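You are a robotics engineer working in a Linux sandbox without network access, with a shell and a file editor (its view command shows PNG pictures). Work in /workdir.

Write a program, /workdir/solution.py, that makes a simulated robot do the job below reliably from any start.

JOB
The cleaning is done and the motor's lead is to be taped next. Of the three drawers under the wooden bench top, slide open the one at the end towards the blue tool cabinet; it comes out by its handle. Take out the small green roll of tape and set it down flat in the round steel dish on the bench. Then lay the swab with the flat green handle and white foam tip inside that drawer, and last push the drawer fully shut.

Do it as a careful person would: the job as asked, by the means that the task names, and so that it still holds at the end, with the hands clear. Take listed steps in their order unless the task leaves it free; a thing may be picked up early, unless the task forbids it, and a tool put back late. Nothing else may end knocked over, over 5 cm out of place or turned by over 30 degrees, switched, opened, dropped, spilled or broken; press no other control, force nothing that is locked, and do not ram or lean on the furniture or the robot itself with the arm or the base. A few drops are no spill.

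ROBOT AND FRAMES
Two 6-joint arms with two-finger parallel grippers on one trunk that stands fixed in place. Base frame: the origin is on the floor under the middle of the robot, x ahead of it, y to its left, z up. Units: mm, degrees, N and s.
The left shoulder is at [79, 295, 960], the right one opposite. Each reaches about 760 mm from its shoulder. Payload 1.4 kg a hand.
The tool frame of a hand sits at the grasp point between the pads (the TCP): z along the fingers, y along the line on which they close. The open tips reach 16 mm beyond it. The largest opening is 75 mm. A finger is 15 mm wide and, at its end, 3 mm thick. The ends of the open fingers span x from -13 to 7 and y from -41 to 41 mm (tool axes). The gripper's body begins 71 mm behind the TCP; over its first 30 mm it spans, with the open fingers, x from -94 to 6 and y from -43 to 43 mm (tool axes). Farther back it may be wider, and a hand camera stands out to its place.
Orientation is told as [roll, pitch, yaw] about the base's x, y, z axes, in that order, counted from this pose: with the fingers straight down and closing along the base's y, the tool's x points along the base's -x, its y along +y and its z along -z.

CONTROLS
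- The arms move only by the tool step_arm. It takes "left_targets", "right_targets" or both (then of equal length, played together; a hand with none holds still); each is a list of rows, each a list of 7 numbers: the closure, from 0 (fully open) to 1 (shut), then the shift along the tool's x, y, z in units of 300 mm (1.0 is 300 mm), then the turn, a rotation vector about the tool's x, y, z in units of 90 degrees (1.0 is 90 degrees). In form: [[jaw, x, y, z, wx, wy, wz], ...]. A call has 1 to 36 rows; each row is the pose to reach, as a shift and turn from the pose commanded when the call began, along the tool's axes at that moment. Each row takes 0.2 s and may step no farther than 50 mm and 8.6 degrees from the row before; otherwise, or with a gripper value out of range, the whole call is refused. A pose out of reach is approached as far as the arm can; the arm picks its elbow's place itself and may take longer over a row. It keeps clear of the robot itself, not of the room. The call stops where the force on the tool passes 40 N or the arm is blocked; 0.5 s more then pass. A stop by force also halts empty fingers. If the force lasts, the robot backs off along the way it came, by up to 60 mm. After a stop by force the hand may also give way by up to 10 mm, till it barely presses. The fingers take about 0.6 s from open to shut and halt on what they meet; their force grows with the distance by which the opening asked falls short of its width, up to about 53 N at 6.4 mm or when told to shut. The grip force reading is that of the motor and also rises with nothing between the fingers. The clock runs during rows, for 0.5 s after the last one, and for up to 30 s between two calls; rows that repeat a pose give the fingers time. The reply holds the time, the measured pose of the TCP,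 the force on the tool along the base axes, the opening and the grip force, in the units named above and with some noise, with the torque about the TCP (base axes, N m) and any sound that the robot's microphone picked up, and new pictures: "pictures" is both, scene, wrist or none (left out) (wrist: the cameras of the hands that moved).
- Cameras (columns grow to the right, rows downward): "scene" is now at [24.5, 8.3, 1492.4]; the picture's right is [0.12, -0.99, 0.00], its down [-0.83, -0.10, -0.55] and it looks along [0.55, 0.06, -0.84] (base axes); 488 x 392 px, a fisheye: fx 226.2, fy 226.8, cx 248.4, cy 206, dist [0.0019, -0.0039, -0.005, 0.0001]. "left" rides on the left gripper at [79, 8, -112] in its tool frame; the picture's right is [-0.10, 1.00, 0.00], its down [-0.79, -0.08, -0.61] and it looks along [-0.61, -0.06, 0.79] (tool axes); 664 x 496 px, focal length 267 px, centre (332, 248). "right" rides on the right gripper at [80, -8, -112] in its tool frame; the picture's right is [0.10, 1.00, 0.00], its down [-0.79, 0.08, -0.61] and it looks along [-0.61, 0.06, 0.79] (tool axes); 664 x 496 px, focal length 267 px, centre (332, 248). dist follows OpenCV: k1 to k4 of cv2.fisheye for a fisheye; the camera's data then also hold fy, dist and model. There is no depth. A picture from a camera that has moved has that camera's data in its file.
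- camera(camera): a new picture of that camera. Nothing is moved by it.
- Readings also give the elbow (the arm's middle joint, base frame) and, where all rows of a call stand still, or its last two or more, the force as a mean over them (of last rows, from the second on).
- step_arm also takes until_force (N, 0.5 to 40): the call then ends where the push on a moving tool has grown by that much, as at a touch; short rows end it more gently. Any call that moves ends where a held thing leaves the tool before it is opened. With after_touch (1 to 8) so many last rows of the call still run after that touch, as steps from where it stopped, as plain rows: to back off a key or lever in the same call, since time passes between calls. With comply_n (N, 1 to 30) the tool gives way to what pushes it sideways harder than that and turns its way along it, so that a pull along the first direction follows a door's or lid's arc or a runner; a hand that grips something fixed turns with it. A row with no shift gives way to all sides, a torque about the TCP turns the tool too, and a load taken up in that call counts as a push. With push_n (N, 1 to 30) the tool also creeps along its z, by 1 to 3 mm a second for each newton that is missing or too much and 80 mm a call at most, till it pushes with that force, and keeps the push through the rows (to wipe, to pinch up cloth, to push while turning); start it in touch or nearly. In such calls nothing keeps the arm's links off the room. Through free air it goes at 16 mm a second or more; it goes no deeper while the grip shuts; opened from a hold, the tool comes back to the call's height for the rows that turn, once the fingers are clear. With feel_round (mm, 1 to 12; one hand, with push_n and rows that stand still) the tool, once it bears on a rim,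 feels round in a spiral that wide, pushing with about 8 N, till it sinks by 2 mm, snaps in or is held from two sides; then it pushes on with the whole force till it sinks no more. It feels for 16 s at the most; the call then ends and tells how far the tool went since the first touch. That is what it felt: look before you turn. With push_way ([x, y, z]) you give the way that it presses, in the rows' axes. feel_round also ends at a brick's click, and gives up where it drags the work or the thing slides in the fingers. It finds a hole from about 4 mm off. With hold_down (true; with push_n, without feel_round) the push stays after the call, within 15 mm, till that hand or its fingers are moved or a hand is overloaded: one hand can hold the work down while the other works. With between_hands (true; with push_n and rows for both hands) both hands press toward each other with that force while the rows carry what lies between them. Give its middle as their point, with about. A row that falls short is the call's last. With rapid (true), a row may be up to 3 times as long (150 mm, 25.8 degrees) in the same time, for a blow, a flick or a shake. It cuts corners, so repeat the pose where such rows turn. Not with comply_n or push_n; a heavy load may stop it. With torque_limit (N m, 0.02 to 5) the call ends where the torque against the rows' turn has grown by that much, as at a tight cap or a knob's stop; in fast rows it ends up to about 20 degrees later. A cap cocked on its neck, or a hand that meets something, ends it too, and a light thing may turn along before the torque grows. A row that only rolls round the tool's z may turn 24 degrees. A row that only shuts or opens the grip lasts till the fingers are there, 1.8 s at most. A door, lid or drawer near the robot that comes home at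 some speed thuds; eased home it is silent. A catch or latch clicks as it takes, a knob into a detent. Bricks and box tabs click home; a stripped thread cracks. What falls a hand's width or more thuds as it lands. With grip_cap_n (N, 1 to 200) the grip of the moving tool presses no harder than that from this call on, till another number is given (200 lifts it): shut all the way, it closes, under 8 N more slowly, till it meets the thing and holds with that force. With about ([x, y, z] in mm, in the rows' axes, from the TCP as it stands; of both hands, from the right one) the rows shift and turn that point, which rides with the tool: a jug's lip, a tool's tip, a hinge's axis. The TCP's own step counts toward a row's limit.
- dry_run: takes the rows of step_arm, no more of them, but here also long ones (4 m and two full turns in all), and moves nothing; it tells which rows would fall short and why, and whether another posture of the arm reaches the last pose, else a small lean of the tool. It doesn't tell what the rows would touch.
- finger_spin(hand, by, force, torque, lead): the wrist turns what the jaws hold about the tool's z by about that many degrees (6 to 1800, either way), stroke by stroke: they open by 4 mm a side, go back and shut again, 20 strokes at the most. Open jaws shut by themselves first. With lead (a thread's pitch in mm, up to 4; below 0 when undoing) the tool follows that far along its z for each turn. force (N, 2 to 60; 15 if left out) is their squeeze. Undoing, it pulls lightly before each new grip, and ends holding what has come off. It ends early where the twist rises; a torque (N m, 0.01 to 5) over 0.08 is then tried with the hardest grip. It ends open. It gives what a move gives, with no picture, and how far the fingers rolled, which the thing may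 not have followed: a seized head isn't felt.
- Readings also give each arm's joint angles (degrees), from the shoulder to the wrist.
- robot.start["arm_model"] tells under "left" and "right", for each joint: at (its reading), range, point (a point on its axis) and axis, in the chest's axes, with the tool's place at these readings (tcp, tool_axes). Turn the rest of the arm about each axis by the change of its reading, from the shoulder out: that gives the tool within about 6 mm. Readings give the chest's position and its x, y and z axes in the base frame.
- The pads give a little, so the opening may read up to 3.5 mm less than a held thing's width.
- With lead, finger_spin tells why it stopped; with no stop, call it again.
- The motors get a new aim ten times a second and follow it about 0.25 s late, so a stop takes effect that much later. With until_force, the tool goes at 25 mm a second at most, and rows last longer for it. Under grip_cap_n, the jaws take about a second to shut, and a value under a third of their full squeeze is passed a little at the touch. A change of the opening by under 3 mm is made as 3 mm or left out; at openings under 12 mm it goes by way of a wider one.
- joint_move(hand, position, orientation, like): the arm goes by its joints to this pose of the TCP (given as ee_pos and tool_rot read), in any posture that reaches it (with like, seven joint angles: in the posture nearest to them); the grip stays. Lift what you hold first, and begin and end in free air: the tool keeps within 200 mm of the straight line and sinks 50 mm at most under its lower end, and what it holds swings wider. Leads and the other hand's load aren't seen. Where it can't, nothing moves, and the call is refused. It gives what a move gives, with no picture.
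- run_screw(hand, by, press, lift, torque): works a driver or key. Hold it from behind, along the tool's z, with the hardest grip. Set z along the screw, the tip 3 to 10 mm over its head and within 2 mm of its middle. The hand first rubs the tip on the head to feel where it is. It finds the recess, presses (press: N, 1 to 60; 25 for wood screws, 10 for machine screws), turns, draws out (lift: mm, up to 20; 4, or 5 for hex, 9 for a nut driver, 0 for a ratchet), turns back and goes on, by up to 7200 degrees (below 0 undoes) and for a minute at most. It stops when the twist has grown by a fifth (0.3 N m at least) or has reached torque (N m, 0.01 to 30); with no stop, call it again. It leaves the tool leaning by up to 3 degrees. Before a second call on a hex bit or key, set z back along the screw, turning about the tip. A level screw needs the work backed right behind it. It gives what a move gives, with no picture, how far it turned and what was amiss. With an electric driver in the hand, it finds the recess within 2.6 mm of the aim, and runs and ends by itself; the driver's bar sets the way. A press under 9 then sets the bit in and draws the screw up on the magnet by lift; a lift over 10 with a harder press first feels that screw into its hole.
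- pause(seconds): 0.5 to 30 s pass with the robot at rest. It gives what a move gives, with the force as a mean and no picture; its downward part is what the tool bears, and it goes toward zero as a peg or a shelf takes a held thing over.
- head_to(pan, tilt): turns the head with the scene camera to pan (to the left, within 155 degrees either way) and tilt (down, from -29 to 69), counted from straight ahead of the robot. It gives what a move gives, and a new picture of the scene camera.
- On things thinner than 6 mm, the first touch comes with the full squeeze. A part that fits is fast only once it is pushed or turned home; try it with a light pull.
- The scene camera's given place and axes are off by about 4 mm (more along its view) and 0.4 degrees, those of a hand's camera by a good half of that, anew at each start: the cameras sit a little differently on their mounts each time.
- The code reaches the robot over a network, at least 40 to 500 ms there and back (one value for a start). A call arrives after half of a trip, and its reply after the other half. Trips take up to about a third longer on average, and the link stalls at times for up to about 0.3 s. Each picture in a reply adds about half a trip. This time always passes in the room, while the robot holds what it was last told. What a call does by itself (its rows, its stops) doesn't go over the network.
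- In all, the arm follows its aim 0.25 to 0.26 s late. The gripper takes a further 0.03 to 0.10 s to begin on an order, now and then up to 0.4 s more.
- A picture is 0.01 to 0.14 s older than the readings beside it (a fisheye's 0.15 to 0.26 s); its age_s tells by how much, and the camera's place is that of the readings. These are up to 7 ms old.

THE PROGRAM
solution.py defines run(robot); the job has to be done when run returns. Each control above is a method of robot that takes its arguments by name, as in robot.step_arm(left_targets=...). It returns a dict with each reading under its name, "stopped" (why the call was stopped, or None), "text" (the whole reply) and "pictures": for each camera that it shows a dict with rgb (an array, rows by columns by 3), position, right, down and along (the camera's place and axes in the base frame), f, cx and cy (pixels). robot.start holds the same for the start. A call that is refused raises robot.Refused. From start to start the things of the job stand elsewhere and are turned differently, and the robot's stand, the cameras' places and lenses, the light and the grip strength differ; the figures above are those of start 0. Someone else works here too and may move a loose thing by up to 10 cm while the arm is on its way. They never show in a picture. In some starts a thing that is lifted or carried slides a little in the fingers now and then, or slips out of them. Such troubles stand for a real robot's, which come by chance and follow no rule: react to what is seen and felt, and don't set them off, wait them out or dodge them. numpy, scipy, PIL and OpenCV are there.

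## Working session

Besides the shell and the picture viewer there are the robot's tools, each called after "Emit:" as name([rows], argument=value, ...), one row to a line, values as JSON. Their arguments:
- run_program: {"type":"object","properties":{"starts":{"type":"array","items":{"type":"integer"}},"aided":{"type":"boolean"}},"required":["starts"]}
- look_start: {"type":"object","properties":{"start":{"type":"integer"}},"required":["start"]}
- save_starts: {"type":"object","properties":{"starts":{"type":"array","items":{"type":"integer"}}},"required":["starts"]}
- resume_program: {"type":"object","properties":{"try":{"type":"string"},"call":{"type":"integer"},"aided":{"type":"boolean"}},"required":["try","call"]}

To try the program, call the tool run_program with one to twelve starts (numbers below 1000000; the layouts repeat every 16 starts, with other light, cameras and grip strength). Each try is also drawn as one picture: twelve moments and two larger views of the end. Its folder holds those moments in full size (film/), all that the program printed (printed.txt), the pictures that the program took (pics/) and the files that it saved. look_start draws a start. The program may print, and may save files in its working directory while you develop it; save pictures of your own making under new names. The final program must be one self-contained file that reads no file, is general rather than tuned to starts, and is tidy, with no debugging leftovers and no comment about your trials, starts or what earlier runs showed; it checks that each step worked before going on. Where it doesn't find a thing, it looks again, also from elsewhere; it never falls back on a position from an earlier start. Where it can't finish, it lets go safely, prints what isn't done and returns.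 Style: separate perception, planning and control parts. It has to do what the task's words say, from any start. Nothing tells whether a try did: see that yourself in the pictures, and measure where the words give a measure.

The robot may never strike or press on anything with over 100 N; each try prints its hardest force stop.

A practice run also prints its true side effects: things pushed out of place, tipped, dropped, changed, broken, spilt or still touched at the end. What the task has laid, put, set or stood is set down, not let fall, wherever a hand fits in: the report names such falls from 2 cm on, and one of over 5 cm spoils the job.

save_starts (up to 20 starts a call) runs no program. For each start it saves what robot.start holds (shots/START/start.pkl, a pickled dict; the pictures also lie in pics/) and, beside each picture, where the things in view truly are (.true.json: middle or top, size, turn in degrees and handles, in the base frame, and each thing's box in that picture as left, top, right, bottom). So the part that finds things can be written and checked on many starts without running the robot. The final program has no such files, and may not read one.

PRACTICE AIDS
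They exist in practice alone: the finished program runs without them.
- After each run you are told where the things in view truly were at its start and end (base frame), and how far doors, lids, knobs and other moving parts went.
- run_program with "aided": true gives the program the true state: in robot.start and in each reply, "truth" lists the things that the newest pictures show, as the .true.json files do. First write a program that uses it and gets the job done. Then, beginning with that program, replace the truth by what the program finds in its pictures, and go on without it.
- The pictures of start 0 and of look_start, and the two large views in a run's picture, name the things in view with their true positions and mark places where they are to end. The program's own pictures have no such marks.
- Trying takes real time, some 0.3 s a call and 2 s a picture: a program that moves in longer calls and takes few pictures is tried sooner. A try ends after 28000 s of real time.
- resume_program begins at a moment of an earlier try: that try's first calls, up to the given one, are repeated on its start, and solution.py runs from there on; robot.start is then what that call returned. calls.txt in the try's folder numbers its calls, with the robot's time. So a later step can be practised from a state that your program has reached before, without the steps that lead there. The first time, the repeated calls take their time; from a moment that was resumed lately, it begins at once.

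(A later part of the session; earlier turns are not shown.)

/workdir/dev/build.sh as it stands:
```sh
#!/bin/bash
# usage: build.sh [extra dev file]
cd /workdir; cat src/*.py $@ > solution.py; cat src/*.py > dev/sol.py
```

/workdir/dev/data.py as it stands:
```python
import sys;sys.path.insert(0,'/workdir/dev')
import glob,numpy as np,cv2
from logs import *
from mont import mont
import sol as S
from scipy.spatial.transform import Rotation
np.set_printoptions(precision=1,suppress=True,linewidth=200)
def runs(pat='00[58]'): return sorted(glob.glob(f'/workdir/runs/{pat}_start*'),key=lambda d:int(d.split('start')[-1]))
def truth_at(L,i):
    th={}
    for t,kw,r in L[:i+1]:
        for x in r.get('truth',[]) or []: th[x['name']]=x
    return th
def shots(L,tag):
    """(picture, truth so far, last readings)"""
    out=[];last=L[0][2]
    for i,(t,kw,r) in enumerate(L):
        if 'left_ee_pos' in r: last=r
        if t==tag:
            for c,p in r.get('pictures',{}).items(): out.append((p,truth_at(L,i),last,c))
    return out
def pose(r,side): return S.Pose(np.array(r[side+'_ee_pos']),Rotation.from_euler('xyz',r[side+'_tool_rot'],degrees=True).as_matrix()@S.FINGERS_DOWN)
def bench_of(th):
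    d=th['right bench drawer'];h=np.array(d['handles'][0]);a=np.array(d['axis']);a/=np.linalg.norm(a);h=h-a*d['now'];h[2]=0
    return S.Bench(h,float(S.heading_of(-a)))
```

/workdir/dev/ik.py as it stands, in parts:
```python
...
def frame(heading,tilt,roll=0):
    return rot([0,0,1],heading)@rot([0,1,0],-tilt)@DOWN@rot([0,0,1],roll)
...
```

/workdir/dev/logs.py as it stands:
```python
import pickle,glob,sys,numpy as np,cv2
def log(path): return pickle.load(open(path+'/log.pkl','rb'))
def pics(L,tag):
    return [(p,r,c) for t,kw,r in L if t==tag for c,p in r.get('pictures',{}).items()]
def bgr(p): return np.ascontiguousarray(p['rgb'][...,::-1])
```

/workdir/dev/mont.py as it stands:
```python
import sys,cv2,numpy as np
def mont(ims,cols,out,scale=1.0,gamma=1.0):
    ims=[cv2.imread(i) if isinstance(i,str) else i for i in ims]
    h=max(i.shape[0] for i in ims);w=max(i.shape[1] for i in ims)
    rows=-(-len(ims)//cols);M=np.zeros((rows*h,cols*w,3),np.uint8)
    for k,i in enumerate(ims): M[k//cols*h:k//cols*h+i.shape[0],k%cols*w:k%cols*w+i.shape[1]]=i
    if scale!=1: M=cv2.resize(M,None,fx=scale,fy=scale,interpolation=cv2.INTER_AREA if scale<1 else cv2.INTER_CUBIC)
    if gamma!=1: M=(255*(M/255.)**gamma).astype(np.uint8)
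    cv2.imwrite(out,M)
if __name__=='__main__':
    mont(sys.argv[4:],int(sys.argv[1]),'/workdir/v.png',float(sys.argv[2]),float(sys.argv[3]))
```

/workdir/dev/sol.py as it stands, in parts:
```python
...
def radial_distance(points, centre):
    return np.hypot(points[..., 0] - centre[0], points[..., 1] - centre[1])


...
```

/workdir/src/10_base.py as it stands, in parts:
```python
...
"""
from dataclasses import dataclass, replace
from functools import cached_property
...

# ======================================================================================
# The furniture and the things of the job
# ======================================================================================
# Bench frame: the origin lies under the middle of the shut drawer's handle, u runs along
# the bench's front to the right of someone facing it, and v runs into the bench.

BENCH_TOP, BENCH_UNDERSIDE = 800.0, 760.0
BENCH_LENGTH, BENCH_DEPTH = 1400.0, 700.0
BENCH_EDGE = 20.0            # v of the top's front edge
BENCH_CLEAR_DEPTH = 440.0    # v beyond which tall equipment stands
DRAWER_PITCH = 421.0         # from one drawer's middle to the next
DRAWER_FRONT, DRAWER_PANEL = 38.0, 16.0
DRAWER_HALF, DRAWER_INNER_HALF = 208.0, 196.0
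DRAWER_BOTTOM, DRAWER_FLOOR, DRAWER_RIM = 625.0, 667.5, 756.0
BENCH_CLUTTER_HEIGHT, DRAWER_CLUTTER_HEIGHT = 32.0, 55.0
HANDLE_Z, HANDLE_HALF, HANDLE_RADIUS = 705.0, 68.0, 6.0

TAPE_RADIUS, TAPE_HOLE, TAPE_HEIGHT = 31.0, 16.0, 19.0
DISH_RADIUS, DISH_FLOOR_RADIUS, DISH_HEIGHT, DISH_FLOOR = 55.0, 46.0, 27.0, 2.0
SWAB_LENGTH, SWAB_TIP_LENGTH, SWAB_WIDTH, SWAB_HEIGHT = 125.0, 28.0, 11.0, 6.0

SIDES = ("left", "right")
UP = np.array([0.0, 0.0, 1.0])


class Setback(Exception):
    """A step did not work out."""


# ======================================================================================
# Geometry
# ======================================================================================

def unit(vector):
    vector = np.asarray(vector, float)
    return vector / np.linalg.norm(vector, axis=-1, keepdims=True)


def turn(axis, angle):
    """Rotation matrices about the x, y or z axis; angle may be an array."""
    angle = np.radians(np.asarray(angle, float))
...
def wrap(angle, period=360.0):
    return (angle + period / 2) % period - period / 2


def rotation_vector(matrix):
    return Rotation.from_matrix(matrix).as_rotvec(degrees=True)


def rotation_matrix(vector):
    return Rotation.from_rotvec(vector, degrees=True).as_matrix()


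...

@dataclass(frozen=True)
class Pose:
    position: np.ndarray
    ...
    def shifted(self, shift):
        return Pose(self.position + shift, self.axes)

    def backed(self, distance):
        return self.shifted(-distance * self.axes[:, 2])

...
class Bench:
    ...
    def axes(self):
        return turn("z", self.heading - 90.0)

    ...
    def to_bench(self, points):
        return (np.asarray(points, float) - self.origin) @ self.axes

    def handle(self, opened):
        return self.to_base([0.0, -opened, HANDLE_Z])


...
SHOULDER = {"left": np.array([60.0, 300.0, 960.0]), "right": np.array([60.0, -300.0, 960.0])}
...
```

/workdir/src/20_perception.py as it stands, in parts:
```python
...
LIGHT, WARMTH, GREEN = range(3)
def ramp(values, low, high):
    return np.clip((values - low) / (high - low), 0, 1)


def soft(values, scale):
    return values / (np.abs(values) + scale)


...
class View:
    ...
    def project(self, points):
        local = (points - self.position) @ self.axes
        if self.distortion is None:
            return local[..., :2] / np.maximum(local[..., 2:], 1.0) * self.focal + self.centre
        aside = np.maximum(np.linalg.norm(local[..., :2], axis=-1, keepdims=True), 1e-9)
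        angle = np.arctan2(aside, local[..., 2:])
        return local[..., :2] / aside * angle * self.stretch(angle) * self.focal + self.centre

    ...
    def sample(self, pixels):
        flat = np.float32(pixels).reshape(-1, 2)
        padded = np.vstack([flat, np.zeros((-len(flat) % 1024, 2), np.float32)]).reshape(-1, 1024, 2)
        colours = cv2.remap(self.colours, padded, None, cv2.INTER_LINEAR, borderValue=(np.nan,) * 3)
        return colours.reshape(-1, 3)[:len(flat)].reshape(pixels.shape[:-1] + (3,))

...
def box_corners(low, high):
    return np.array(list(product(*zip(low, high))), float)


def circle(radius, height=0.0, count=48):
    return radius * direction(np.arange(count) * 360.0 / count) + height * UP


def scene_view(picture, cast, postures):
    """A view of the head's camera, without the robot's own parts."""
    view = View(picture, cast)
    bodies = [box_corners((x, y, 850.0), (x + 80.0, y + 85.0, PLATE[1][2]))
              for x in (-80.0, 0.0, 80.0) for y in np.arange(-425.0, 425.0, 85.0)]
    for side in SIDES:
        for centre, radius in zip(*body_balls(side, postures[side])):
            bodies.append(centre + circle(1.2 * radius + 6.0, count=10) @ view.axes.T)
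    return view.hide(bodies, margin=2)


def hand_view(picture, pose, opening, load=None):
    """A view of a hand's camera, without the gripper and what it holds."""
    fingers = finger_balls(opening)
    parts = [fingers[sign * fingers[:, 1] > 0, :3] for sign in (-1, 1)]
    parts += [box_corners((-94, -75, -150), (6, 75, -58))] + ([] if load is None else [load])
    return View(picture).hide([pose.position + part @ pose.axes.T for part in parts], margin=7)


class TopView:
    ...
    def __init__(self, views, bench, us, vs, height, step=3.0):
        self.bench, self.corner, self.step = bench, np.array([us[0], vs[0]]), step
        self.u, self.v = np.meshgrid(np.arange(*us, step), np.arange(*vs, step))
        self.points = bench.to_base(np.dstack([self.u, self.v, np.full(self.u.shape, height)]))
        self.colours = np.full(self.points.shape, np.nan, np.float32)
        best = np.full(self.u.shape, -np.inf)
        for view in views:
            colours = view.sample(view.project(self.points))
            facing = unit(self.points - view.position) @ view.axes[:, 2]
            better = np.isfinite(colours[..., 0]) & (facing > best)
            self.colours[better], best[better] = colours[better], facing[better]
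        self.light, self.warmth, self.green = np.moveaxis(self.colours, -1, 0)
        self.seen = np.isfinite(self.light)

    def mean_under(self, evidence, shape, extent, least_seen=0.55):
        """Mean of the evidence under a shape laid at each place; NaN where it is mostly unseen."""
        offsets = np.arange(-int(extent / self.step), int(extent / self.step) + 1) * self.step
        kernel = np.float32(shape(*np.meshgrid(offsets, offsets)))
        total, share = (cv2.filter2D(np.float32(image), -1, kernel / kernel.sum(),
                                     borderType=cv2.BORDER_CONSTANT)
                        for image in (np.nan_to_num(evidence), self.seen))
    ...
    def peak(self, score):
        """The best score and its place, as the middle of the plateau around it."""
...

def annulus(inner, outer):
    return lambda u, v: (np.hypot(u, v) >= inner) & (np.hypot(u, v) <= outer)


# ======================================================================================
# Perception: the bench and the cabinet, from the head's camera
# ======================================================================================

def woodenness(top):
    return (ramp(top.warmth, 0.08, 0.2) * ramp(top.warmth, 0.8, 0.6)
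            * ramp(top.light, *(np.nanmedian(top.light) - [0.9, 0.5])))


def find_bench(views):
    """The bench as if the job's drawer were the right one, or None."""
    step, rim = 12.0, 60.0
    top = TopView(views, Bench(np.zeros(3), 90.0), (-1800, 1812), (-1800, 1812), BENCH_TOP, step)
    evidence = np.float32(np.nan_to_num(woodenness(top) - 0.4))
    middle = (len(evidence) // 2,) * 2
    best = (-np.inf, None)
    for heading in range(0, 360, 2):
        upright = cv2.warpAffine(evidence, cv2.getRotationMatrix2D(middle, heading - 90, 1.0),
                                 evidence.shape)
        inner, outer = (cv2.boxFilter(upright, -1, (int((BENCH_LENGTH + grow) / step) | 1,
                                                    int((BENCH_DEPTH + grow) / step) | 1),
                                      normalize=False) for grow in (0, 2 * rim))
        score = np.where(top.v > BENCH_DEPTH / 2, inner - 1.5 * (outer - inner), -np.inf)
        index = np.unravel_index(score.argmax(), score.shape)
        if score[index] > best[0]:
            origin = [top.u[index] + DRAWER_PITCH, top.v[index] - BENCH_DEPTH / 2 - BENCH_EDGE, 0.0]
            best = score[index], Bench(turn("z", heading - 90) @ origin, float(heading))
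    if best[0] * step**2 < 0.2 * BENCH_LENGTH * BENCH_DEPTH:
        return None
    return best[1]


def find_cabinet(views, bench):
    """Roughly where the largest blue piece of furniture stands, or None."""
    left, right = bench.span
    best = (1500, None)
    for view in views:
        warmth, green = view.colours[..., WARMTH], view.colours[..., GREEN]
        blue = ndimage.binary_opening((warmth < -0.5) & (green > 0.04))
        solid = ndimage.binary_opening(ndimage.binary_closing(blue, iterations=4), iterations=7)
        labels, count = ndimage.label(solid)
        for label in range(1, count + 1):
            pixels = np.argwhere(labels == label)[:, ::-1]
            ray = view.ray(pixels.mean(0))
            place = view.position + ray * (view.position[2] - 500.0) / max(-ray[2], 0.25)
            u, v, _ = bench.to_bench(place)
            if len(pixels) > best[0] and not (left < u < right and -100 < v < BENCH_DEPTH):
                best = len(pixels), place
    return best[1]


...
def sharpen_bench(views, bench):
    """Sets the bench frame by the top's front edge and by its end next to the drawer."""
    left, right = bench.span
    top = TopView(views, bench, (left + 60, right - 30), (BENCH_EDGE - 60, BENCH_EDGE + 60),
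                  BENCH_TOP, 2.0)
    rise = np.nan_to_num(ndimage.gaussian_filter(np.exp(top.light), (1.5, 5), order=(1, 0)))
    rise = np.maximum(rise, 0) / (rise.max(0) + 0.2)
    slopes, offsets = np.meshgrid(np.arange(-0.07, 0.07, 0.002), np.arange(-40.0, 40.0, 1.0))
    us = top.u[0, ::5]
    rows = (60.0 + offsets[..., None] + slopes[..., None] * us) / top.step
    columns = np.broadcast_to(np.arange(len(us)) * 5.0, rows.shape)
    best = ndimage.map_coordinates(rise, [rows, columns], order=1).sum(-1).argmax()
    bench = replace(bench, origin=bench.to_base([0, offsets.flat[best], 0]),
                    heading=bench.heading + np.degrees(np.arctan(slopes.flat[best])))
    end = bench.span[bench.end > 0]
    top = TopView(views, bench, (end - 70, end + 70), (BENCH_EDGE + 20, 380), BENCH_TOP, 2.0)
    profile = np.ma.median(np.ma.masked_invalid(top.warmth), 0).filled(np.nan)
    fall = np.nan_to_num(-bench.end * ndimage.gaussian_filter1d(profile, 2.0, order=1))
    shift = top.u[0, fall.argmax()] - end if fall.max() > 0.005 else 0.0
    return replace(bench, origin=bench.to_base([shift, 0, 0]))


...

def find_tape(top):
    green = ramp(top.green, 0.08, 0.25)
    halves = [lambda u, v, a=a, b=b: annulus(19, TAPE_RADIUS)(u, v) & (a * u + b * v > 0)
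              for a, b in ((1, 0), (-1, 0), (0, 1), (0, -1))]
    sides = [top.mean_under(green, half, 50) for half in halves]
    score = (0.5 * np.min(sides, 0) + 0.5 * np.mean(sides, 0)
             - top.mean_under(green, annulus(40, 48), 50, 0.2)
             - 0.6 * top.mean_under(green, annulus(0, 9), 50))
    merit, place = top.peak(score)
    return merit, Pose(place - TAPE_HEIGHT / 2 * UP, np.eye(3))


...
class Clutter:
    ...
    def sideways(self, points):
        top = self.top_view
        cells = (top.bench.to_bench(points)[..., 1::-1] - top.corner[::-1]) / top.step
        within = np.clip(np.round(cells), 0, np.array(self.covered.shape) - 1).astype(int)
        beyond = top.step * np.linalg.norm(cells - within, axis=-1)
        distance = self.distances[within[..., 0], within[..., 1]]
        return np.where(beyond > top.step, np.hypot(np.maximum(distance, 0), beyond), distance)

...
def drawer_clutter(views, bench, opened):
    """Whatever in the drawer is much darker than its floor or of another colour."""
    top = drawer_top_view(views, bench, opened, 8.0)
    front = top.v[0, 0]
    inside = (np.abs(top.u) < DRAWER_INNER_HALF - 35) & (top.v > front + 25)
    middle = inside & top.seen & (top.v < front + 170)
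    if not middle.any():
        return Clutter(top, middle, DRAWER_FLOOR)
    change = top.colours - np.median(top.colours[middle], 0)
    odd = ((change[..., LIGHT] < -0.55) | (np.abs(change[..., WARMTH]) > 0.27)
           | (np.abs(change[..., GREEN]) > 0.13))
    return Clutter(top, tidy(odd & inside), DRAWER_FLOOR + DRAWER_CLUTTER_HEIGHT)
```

```bash
cd /workdir && python3 - <<'E'
s=open('/workdir/src/20_perception.py').read()
s=s.replace("(warmth < -0.5) & (green > 0.04)","(warmth < -0.55) & (green > -0.03)")
# edges of the top
s=s.replace('''    rise = np.nan_to_num(ndimage.gaussian_filter(np.exp(top.light), (1.5, 5), order=(1, 0)))
''','''    rise = np.nan_to_num(ndimage.gaussian_filter(lit_wood(top), (1.5, 5), order=(1, 0)))
''')
s=s.replace('''    profile = np.ma.median(np.ma.masked_invalid(top.warmth), 0).filled(np.nan)
''','''    profile = np.ma.median(np.ma.masked_invalid(lit_wood(top)), 0).filled(np.nan)
''').replace("fall.max() > 0.005","fall.max() > 1.0")
s=s.replace('''def find_bench(views):''','''def lit_wood(top):
    return np.exp(top.light) * ramp(top.warmth, 0.0, 0.35)


def find_bench(views):''')
a=s.index("def find_tape(top):");b=s.index("@dataclass(frozen=True)\nclass Clutter")
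s=s[:a]+'''def green_patches(top):
    """Small top views around each green patch."""
    labels, _ = ndimage.label(ndimage.binary_opening(top.green > 0.15))
    margin = int(60 / top.step)
    return [top.cropped(tuple(slice(max(side.start - margin, 0), side.stop + margin) for side in box))
            for box in ndimage.find_objects(labels)]


def tape_match(top):
    green = ramp(top.green, 0.08, 0.25)
    sides = [top.mean_under(green, sector(17, TAPE_RADIUS, angle), 50, 0.3) for angle in range(0, 360, 60)]
    score = (0.5 * np.min(sides, 0) + 0.5 * np.mean(sides, 0)
             - 0.8 * top.mean_under(green, annulus(42, 50), 50, 0.2)
             - 0.2 * top.mean_under(green, annulus(0, 9), 50))
    merit, place = top.peak(score)
    return merit, Pose(place - 5.0 * UP, np.eye(3))


def swab_match(top):
    green = ramp(top.green, 0.08, 0.35)
    around = np.nan_to_num(top.mean_under(top.light, annulus(22, 36), 36, 0.2), nan=9.0)
    white = ramp(top.light - around, 0.0, 0.3) * ramp(top.warmth, 0.3, 0.15) * (1 - green)
    half = SWAB_HANDLE / 2
    best = (-np.inf, None)
    for angle in range(0, 360, 5):
        def under(evidence, *sizes):
            return top.mean_under(evidence, strip(*sizes, angle), 80, 0.3)
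        thirds = [under(green, start, start + 2 * half / 3, 0, 4.5) for start in (-half, -half / 3, half / 3)]
        score = (0.5 * np.min(thirds, 0) + 0.5 * np.mean(thirds, 0) - 1.5 * under(green, -half, half, 16, 24)
                 + 0.4 * np.nan_to_num(under(white, half + 3, half + 25, 0, 7)))
        if np.nan_to_num(score, nan=-1.0).max() > best[0]:
            merit, place = top.peak(score)
            best = merit, Pose(place, top.bench.axes @ turn("z", angle))
    return best


'''+s[b:]
s=s.replace('''def annulus(inner, outer):
    return lambda u, v: (np.hypot(u, v) >= inner) & (np.hypot(u, v) <= outer)
''','''def annulus(inner, outer):
    return lambda u, v: (np.hypot(u, v) >= inner) & (np.hypot(u, v) <= outer)


def sector(inner, outer, angle):
    return lambda u, v: annulus(inner, outer)(u, v) & (np.abs(wrap(np.degrees(np.arctan2(v, u)) - angle)) < 45)


def strip(start, end, inner, outer, angle):
    """Both sides of a line through the origin, between distances along it and from it."""
    def shape(u, v):
        along, aside, _ = np.moveaxis(np.dstack([u, v, u]) @ turn("z", angle), -1, 0)
        return (along >= start) & (along <= end) & (np.abs(aside) >= inner) & (np.abs(aside) <= outer)
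    return shape
''')
s=s.replace('''        self.light, self.warmth, self.green = np.moveaxis(self.colours, -1, 0)
        self.seen = np.isfinite(self.light)
''','''        self.light, self.warmth, self.green = np.moveaxis(self.colours, -1, 0)
        self.seen = np.isfinite(self.light)

    def cropped(self, box):
        part = copy(self)
        for name in ("u", "v", "points", "colours", "light", "warmth", "green", "seen"):
            setattr(part, name, getattr(self, name)[box])
        return part
''')
s=s.replace("self.bench, self.corner, self.step = bench, np.array([us[0], vs[0]]), step","self.bench, self.step = bench, step")
s=s.replace("(top.bench.to_bench(points)[..., 1::-1] - top.corner[::-1])","(top.bench.to_bench(points)[..., 1::-1] - [top.v[0, 0], top.u[0, 0]])")
s=s.replace('''    change = top.colours - np.median(top.colours[middle], 0)
    odd = ((change[..., LIGHT] < -0.55) | (np.abs(change[..., WARMTH]) > 0.27)
           | (np.abs(change[..., GREEN]) > 0.13))''','''    change = cv2.blur(top.colours, (3, 3)) - np.median(top.colours[middle], 0)
    odd = ((change[..., LIGHT] < -0.55) | (np.abs(change[..., WARMTH]) > 0.24)
           | (np.abs(change[..., GREEN]) > 0.075))''')
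s+='''

# ======================================================================================
# Perception: close looks, from a hand's camera
# ======================================================================================
# An outline is a set of points of a thing, their outward directions in the picture, and
# a rule that tells how much a pixel looks like that part of the thing. The poses found
# are where the hand has to be read to meet the thing, whatever the arm's own errors.

def across(pixels, closed):
    """Unit normals of a line of pixels; outward ones if it is closed."""
    tangent = np.roll(pixels, -1, 0) - np.roll(pixels, 1, 0) if closed else np.gradient(pixels, axis=0)
    normals = unit(tangent[:, ::-1] * [1, -1] + 1e-9)
    return normals * np.sign(np.sum(normals * (pixels - pixels.mean(0))) or 1.0)


def silhouette(view, pose, solid, count):
    """Evenly spaced points on the outline of a convex body."""
    pixels = view.project(pose.place(solid))
    corners = cv2.convexHull(np.float32(pixels), returnPoints=False)[:, 0]
    corners = np.append(corners, corners[0])
    length = np.append(0, np.cumsum(np.linalg.norm(np.diff(pixels[corners], axis=0), axis=1)))
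    marks = np.linspace(0, length[-1], count, endpoint=False)
    points = np.stack([np.interp(marks, length, axis) for axis in solid[corners].T], 1)
    return points, across(view.project(pose.place(points)), True)


def colour_step(view, pixels, normals):
    """Inner colour less outer colour."""
    return view.sample(pixels - 1.5 * normals) - view.sample(pixels + 1.5 * normals)


def tape_outline(view, pose):
    outer, outward = silhouette(view, pose, TAPE_SOLID, 48)
    core = circle(TAPE_CORE, TAPE_HEIGHT / 2, 24)
    normals = np.vstack([outward, -across(view.project(pose.place(core)), True)])
    return (np.vstack([outer, core]), normals,
            lambda pixels: soft(colour_step(view, pixels, normals)[..., GREEN], 0.12))


def swab_outline(view, pose):
    points, normals = silhouette(view, pose, SWAB_HANDLE_SOLID, 90)
    return points, normals, lambda pixels: soft(colour_step(view, pixels, normals)[..., GREEN], 0.08)


def dish_outline(view, pose):
    rim = circle(DISH_RADIUS, DISH_HEIGHT, 72)
    normals = across(view.project(pose.place(rim)), True)

    def likeness(pixels):
        step = colour_step(view, pixels, normals)
        return 0.75 * soft(-step[..., WARMTH], 0.1) + 0.35 * soft(np.abs(step[..., LIGHT]), 0.2)
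    return rim, normals, likeness


def handle_outline(view, pose):
    """The middle line of the U-shaped bar, which is lighter than what lies beside it."""
    leg = np.array([(HANDLE_HALF - 2.5, 2.5, 0)] + [(HANDLE_HALF, v, 0) for v in range(9, 33, 4)])
    bar = np.outer(np.linspace(9 - HANDLE_HALF, HANDLE_HALF - 9, 24), [1, 0, 0])
    points = np.vstack([leg[::-1] * [-1, 1, 1], bar, leg])
    normals = across(view.project(pose.place(points)), False)
    depth = (pose.place(points) - view.position) @ view.axes[:, 2]
    radius = normals * (HANDLE_RADIUS * view.focal[0] / depth)[:, None]

    def likeness(pixels):
        light = [view.sample(pixels + share * radius)[..., LIGHT] for share in (-1.4, -0.6, 0, 0.6, 1.4)]
        middle = np.mean(light[1:4], 0)
        return (soft(middle - light[0], 0.3) + soft(middle - light[4], 0.3)) / 2
    return points, normals, likeness


def match_roughly(view, outline, guess, reach, spins):
    """Tries the outline at shifts across and along the line of sight, and at turns about z."""
    sight = guess.position - view.position
    depth = sight @ view.axes[:, 2]
    pixel = depth / view.focal[0]
    steps = np.arange(-reach, reach + 0.1, 3.0 * pixel) / pixel
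    shifts = np.stack(np.meshgrid(steps, steps), -1).reshape(-1, 2)
    shifts = shifts[np.linalg.norm(shifts, axis=1) * pixel <= reach]
    best = (-np.inf, guess)
    for farther, spin in product((-0.12, -0.06, 0.0, 0.06, 0.12), spins):
        pose = Pose(guess.position + farther * sight, guess.axes @ turn("z", spin))
        points, _, likeness = outline(view, pose)
        score = np.nan_to_num(likeness(view.project(pose.place(points)) + shifts[:, None])).mean(1)
        score -= 0.04 * (shifts**2).sum(1) * (pixel / reach)**2 + 0.2 * abs(farther)
        if score.max() > best[0]:
            shift = view.axes[:, :2] @ shifts[score.argmax()] * pixel * (1 + farther)
            best = score.max(), pose.shifted(shift)
    return best[1]


def fit_outline(view, outline, guess, reach=36.0, spins=(0.0,)):
    """The pose near a guess that fits the picture, and the share of the outline that agrees."""
    pose = match_roughly(view, outline, guess, reach, spins)
    spread = np.array([14.0, 14.0, 9.0, 4.0, 4.0, 4.0 + max(spins)])
    change = np.concatenate([pose.position - guess.position, rotation_vector(pose.axes @ guess.axes.T)])
    agreeing = 0.0

    def changed(values):
        return Pose(guess.position + values[:3], rotation_matrix(values[3:]) @ guess.axes)

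    for span in (10.0, 6.0, 4.0, 2.5):
        points, normals, likeness = outline(view, changed(change))
        pixels = view.project(changed(change).place(points))
        offsets = np.arange(-span, span + 0.1, 0.25)
        scores = likeness(pixels + offsets[:, None, None] * normals)
        seen = np.isfinite(scores).all(0)
        scores = np.nan_to_num(scores) - 0.03 * (offsets[:, None] / span)**2
        found = pixels + offsets[scores.argmax(0), None] * normals
        good = seen & (scores.max(0) > 0.3)
        if good.sum() < 10:
            return guess, 0.0

        def misses(values):
            return ((view.project(changed(values).place(points)) - found) * normals).sum(1)

        def residuals(values):
            return np.concatenate([0.8 * np.arctan(misses(values)[good] / (0.5 * span)) * 0.5 * span,
                                   values / spread])

        change = optimize.least_squares(residuals, change, max_nfev=25).x
        agreeing = (good & (np.abs(misses(change)) < 2.0)).sum() / max(seen.sum(), 0.5 * len(seen))
    return changed(change), agreeing
'''
open('/workdir/src/20_perception.py','w').write(s)
s=open('/workdir/src/10_base.py').read()
s=s.replace("from dataclasses import","from copy import copy\nfrom dataclasses import")
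s=s.replace("TAPE_RADIUS, TAPE_HOLE, TAPE_HEIGHT = 31.0, 16.0, 19.0","TAPE_RADIUS, TAPE_CORE, TAPE_HEIGHT = 31.0, 20.0, 19.0")
s=s.replace("SWAB_LENGTH, SWAB_TIP_LENGTH, SWAB_WIDTH, SWAB_HEIGHT = 125.0, 28.0, 11.0, 6.0","SWAB_HANDLE, SWAB_WIDTH, SWAB_HEIGHT = 97.0, 11.0, 5.0\nSWAB_TIP, SWAB_TIP_WIDTH, SWAB_TIP_HEIGHT = 28.0, 20.0, 14.0")
s=s.replace('''    def backed(self, distance):''','''    def place(self, points):
        """Points of this frame in the base frame."""
        return self.position + np.asarray(points, float) @ self.axes.T

    def backed(self, distance):''')
open('/workdir/src/10_base.py','w').write(s)
s=open('/workdir/src/20_perception.py').read()
s=s.replace('''def scene_view(''','''TAPE_SOLID = np.vstack([circle(TAPE_RADIUS, sign * TAPE_HEIGHT / 2) for sign in (-1, 1)])
SWAB_HANDLE_SOLID = box_corners(*np.outer([-0.5, 0.5], [SWAB_HANDLE, SWAB_WIDTH, SWAB_HEIGHT]))


def scene_view(''').replace("[pose.position + part @ pose.axes.T for part in parts]","[pose.place(part) for part in parts]")
open('/workdir/src/20_perception.py','w').write(s)
E
dev/build.sh; cat > dev/p2.py <<'E'
from data import *
import time,sys
which=sys.argv[1];ims=[]
def draw(p,view,outline,P,G):
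    im=(255*(bgr(p)/255.)**.7).astype(np.uint8);im[~np.isfinite(view.colours[...,0])]//=2
    px=view.project(P.place(outline(view,P)[0]));c=px.mean(0)
    im=cv2.resize(im,None,fx=2,fy=2)
    for x in px: cv2.circle(im,tuple(np.int32(x*2+1)),1,(0,0,255),-1)
    M=np.float32([[1,0,-c[0]*2+220],[0,1,-c[1]*2+220]]);return cv2.warpAffine(im,M,(440,440))
for d in runs():
    L=log(d);tag={'handle':'handle_pre','at':'handle_at','tape':'view insulating tape','dish':'view steel parts dish','swab':'view foam swab'}[which]
    sh=shots(L,tag)
    if not sh: continue
    p,th,r,side=sh[0];T=pose(r,side);view=S.hand_view(p,T,r[side+'_opening']);b=bench_of(th);sp=(0,)
    if which in('handle','at'): G=S.Pose(b.handle(0),b.axes);o=S.handle_outline
    if which=='tape': G=S.Pose(np.array(th['insulating tape']['centre']),np.eye(3));o=S.tape_outline
    if which=='dish': G=S.Pose(np.array(th['steel parts dish']['centre'])*[1,1,0]+[0,0,800],np.eye(3));o=S.dish_outline
    if which=='swab':
        R=S.turn('z',th['foam swab']['yaw']);G=S.Pose(np.array(th['foam swab']['centre'])*[1,1,0]+[0,0,804]-14*R[:,0],R);o=S.swab_outline;sp=(-8,-4,0,4,8)
    t0=time.time();P,q=S.fit_outline(view,o,G,spins=sp);t1=time.time()
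    rng=np.random.default_rng(0);sc=[S.fit_outline(view,o,G.shifted(rng.normal(size=3)*[10,10,5]),spins=sp)[0].position-P.position for _ in range(4)]
    print(d[-2:],side[0],'tilt',round(np.degrees(np.arccos(-T.axes[2,2]))),'r',round(S.radial_distance(T.position,S.SHOULDER[side])),f'q {q:.2f}','d',P.position-G.position,'tool',(P.position-G.position)@T.axes,'rot',S.rotation_vector(P.axes@G.axes.T)@T.axes,'scatter',np.abs(np.array(sc)@T.axes).max(0),f'{t1-t0:.1f}s')
    ims.append(draw(p,view,o,P,G))
mont(ims,5,'/workdir/v.png',0.7)
E
cd dev; python3 p2.py tape
```

```text
16 r tilt 21 r 542 q 0.90 d [-5.  -3.9  3.8] tool [ 4.5 -1.  -5.7] rot [-2.1 -0.5  0.8] scatter [0.1 0.1 0.6] 0.2s
17 l tilt 1 r 286 q 0.90 d [11.7 -1.4 -3.8] tool [-11.7  -1.2   3.9] rot [-0.3 -7.5 -0.2] scatter [0.4 0.1 0.6] 0.3s
18 l tilt 0 r 412 q 0.94 d [-0.9 -1.1  1.6] tool [ 0.1 -1.4 -1.6] rot [ 0.4 -2.5 -0.1] scatter [0.  0.  0.1] 0.3s
19 r tilt 0 r 484 q 0.92 d [-1.6 -0.2  2.8] tool [ 1.6  0.3 -2.8] rot [-0.4 -2.9 -0.6] scatter [0.1 0.  0.2] 0.1s
20 r tilt 20 r 558 q 0.89 d [ 1.2 16.1 10.1] tool [-11.5  13.7  -6.6] rot [-3.1 -5.5  0.7] scatter [0.1 0.1 0.1] 0.1s
22 l tilt 1 r 478 q 1.00 d [ 4.8 -5.7  7.7] tool [-5.5 -5.1 -7.7] rot [ 0.6 -4.9 -0.2] scatter [0.1 0.1 0.2] 0.1s
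23 r tilt 30 r 570 q 0.56 d [-6.8 -5.8 -3. ] tool [ 8.4 -3.9 -1.5] rot [-0.3  4.8  0.4] scatter [ 9.2  3.1 22. ] 0.2s
25 r tilt 21 r 549 q 0.89 d [ 0.1 -0.9  0.5] tool [-0.1 -1.  -0.4] rot [ 1.3 -1.8 -0.7] scatter [0.1 0.  0.1] 0.4s
26 r tilt 30 r 577 q 0.43 d [3.6 7.4 1.2] tool [-5.8  5.6  1.9] rot [-1.2 -1.8  0.9] scatter [1.3 0.6 2.4] 0.2s
28 l tilt 1 r 324 q 0.93 d [-1.3 -4.   2.3] tool [-1.  -4.1 -2.2] rot [ 0.8 -2.8 -0.4] scatter [0. 0. 0.] 0.2s
30 l tilt 0 r 337 q 0.60 d [ 0.8 -3.4  3.1] tool [-2.8 -2.  -3.1] rot [0.2 3.7 0. ] scatter [1.9 0.3 2.1] 0.1s
```

View /workdir/v.png

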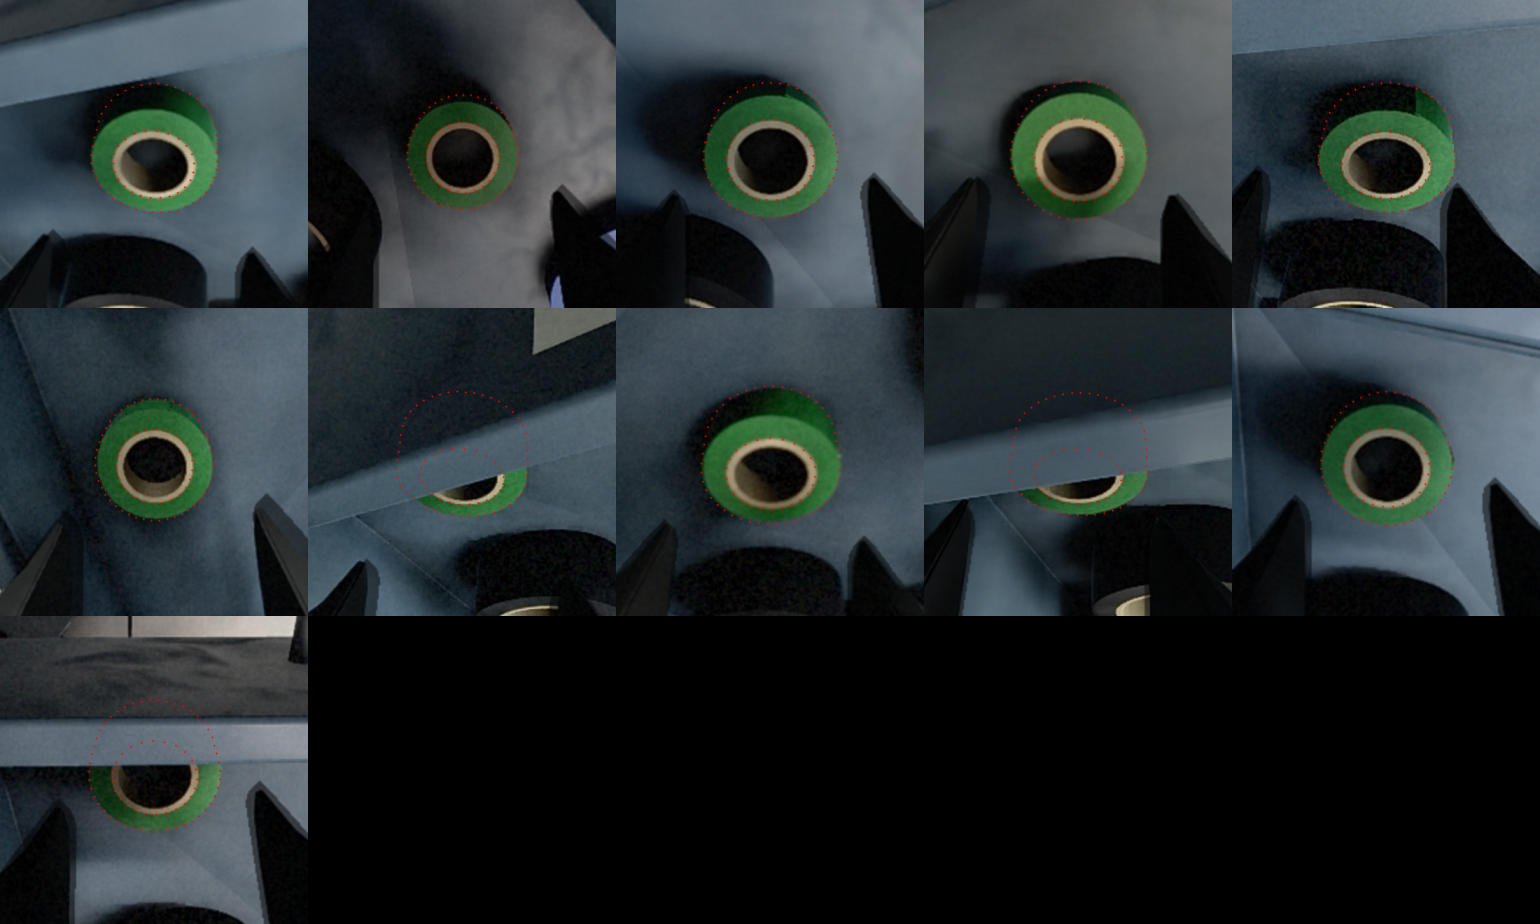

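```bash
cd /workdir && python3 - <<'E'
s=open('/workdir/src/20_perception.py').read()
a=s.index("def tape_outline");b=s.index("def swab_outline")
s=s[:a]+'''def tape_outline(view, pose):
    """Both edges of the green top face; the wall is often too dark to be told."""
    rings = [circle(TAPE_RADIUS, TAPE_HEIGHT / 2), circle(TAPE_CORE, TAPE_HEIGHT / 2, 24)]
    normals = np.vstack([sign * across(view.project(pose.place(ring)), True)
                         for ring, sign in zip(rings, (1, -1))])

    def likeness(pixels):
        inner, outer = (view.sample(pixels + side * normals) for side in (-1.5, 1.5))
        darker_wall = (inner - outer)[..., LIGHT] * ramp(outer[..., GREEN], 0.05, 0.2)
        step = np.maximum((inner - outer)[..., GREEN], 0.5 * darker_wall)
        return soft(step, 0.12) * ramp(inner[..., GREEN], 0.05, 0.15)
    return np.vstack(rings), normals, likeness


'''+s[b:]
open('/workdir/src/20_perception.py','w').write(s)
E
dev/build.sh; cd dev; python3 p2.py tape; python3 p2.py dish; cp ../v.png ../v2.png;  python3 p2.py swab
```

```text
16 r tilt 21 r 542 q 0.99 d [-7.5 -5.4  6.8] tool [ 6.2 -1.1 -9.6] rot [-1.7  2.4  0.6] scatter [0.1 0.  0.3] 0.3s
17 l tilt 1 r 286 q 1.00 d [10.1 -1.2 -1.4] tool [-10.1  -1.1   1.5] rot [-1.  -3.8  0. ] scatter [0.2 0.  0.3] 0.3s
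18 l tilt 0 r 412 q 0.99 d [-2.1 -0.2  3.7] tool [ 1.6 -1.3 -3.7] rot [-0.1  0.9  0. ] scatter [0.1 0.1 0.1] 0.4s
19 r tilt 0 r 484 q 0.99 d [-2.8 -0.4  3.7] tool [ 2.7  0.4 -3.8] rot [0.9 0.9 0. ] scatter [0.2 0.  0.4] 0.3s
20 r tilt 20 r 558 q 1.00 d [ 0.2 15.6 11.1] tool [-10.7  13.7  -7.9] rot [-2.8 -4.4  1. ] scatter [0.1 0.  0.2] 0.2s
22 l tilt 1 r 478 q 0.88 d [ 4.1 -5.5  8.8] tool [-4.7 -4.9 -8.8] rot [ 0.7 -4.9 -0. ] scatter [0.1 0.  0.3] 0.3s
23 r tilt 30 r 570 q 0.50 d [-2.2 -3.7 -7.1] tool [ 6.2 -3.   4.6] rot [ 0.6  4.6 -0.3] scatter [0.5 0.2 1.5] 0.3s
25 r tilt 21 r 549 q 0.99 d [-2.9 -1.6  3. ] tool [ 1.9 -1.2 -3.9] rot [ 1.7  2.  -0.6] scatter [0.2 0.  0.4] 0.2s
26 r tilt 30 r 577 q 0.47 d [3.8 7.6 1.1] tool [-6.1  5.6  2.2] rot [-0.1 -0.3  0. ] scatter [1.5 0.7 2.6] 0.2s
28 l tilt 1 r 324 q 1.00 d [-2.7 -2.6  5. ] tool [ 0.9 -3.7 -5. ] rot [-0.1  0.9 -0. ] scatter [0.1 0.  0.2] 0.1s
30 l tilt 0 r 337 q 0.61 d [ 0.3 -2.9  3.8] tool [-2.1 -2.  -3.8] rot [ 0.4  3.4 -0. ] scatter [0.1 0.  0.2] 0.1s
16 l tilt 41 r 605 q 1.00 d [-2.9  0.7  1.6] tool [ 1.1  0.9 -3. ] rot [-1.7 -0.2  1.4] scatter [0.  0.  0.2] 0.1s
17 l tilt 50 r 653 q 0.97 d [  7.1 -12.7  26.5] tool [-27.3  -9.7  -8.8] rot [-0.7 -6.5  0.8] scatter [0.  0.  0.1] 0.1s
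18 l tilt 50 r 673 q 0.90 d [-1.2  2.7 -1.2] tool [ 2.4  1.8 -1. ] rot [-1.3 -0.5  1.6] scatter [0.1 0.1 0.2] 0.1s
19 l tilt 30 r 588 q 0.97 d [7.4 6.8 9.5] tool [-12.    5.5  -4. ] rot [ 0.4 -4.3 -0.2] scatter [0.1 0.  0.1] 0.1s
20 l tilt 60 r 690 q 0.86 d [1.2 0.3 5.9] tool [-5.8  0.  -1.9] rot [ 0.4 -1.6 -0.4] scatter [0.1 0.  0.2] 0.2s
22 l tilt 1 r 356 q 1.00 d [-5.1 13.   7.1] tool [-9.7 10.1 -7.2] rot [ 1.9 -1.6  0. ] scatter [0.1 0.  0.1] 0.1s
23 l tilt 40 r 607 q 0.96 d [-4.1 -5.4  0.2] tool [ 3.4 -4.9 -3.1] rot [ 1.6 -0.4 -1.3] scatter [0.1 0.  0.2] 0.1s
25 l tilt 50 r 662 q 0.94 d [ 3.2 -4.6 16.9] tool [-15.5  -3.9  -7.8] rot [-1.4 -3.7  1.7] scatter [0.  0.1 0.1] 0.2s
26 l tilt 50 r 667 q 0.99 d [ 1.9 -0.7  4. ] tool [-4.1 -1.2 -1.3] rot [ 1.  -1.4 -1.2] scatter [0.  0.  0.1] 0.2s
27 r tilt 50 r 634 q 0.99 d [2.1 3.5 5. ] tool [-5.7  2.9 -1. ] rot [-0.8 -1.4  0.9] scatter [0.1 0.  0.2] 0.1s
28 r tilt 40 r 628 q 0.99 d [-0.9 -1.   4.6] tool [-2.1 -0.8 -4.2] rot [ 2.6 -0.9 -2.2] scatter [3.3 2.8 7.1] 0.1s
30 r tilt 50 r 656 q 0.94 d [ 0.5 -3.3  6.7] tool [-5.  -3.4 -4.5] rot [ 1.7 -1.2 -2.2] scatter [0.4 0.2 0.6] 0.2s
16 l tilt 0 r 407 q 0.99 d [-1.9  7.5 13.6] tool [  5.3   5.5 -13.6] rot [-0.  10.8  2.4] scatter [0.1 0.  0.7] 0.5s
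17 l tilt 10 r 462 q 1.00 d [  0.7 -24.6  19.8] tool [ -3.8 -24.4 -19.6] rot [-3.5  6.3  4.6] scatter [2.8 0.4 2. ] 0.5s
18 r tilt 20 r 514 q 1.00 d [-1.  -1.6  8.5] tool [-1.2 -0.6 -8.6] rot [ 3.4  4.1 -3.2] scatter [ 4.9  0.5 11.7] 1.1s
19 l tilt 1 r 376 q 1.00 d [ 3.2 -3.4  7.2] tool [-4.4  1.5 -7.2] rot [-4.1  6.3  0.2] scatter [1.2 0.1 2.6] 0.6s
20 l tilt 60 r 643 q 0.91 d [-1.5 -1.2  8. ] tool [-6.  -0.2 -5.7] rot [ 2.2 -1.9 -5.7] scatter [0.1 0.  0.1] 1.2s
22 l tilt 1 r 315 q 1.00 d [-0.2  6.6 12.1] tool [ -1.    6.5 -12.2] rot [ 0.1  7.8 -0.8] scatter [0.2 0.  0.6] 0.6s
23 l tilt 20 r 516 q 1.00 d [ 11.   12.1 -11.2] tool [-11.3  -2.5  16.1] rot [ 2.   1.1 -2.5] scatter [0.8 0.2 2.5] 0.5s
25 l tilt 10 r 465 q 1.00 d [ 2.6 -1.5 15.8] tool [ -5.6  -0.2 -15. ] rot [0.6 5.7 4.1] scatter [1.4 0.2 2.8] 0.6s
27 r tilt 40 r 623 q 0.74 d [ 3.5  4.2 17. ] tool [-15.1   0.3  -9.4] rot [ 1.2 -1.8  1.2] scatter [20.7  1.  15.2] 0.6s
28 r tilt 10 r 502 q 1.00 d [ 0.6  2.4 13.7] tool [ -4.5   1.4 -13.1] rot [ 5.3  8.2 -3.2] scatter [14.   0.6  7.6] 0.6s
30 r tilt 10 r 506 q 0.92 d [ 3.6  2.  11.5] tool [ -5.9  -1.1 -10.7] rot [-0.6  3.6 -3.9] scatter [8.9 0.7 5.9] 0.8s
```

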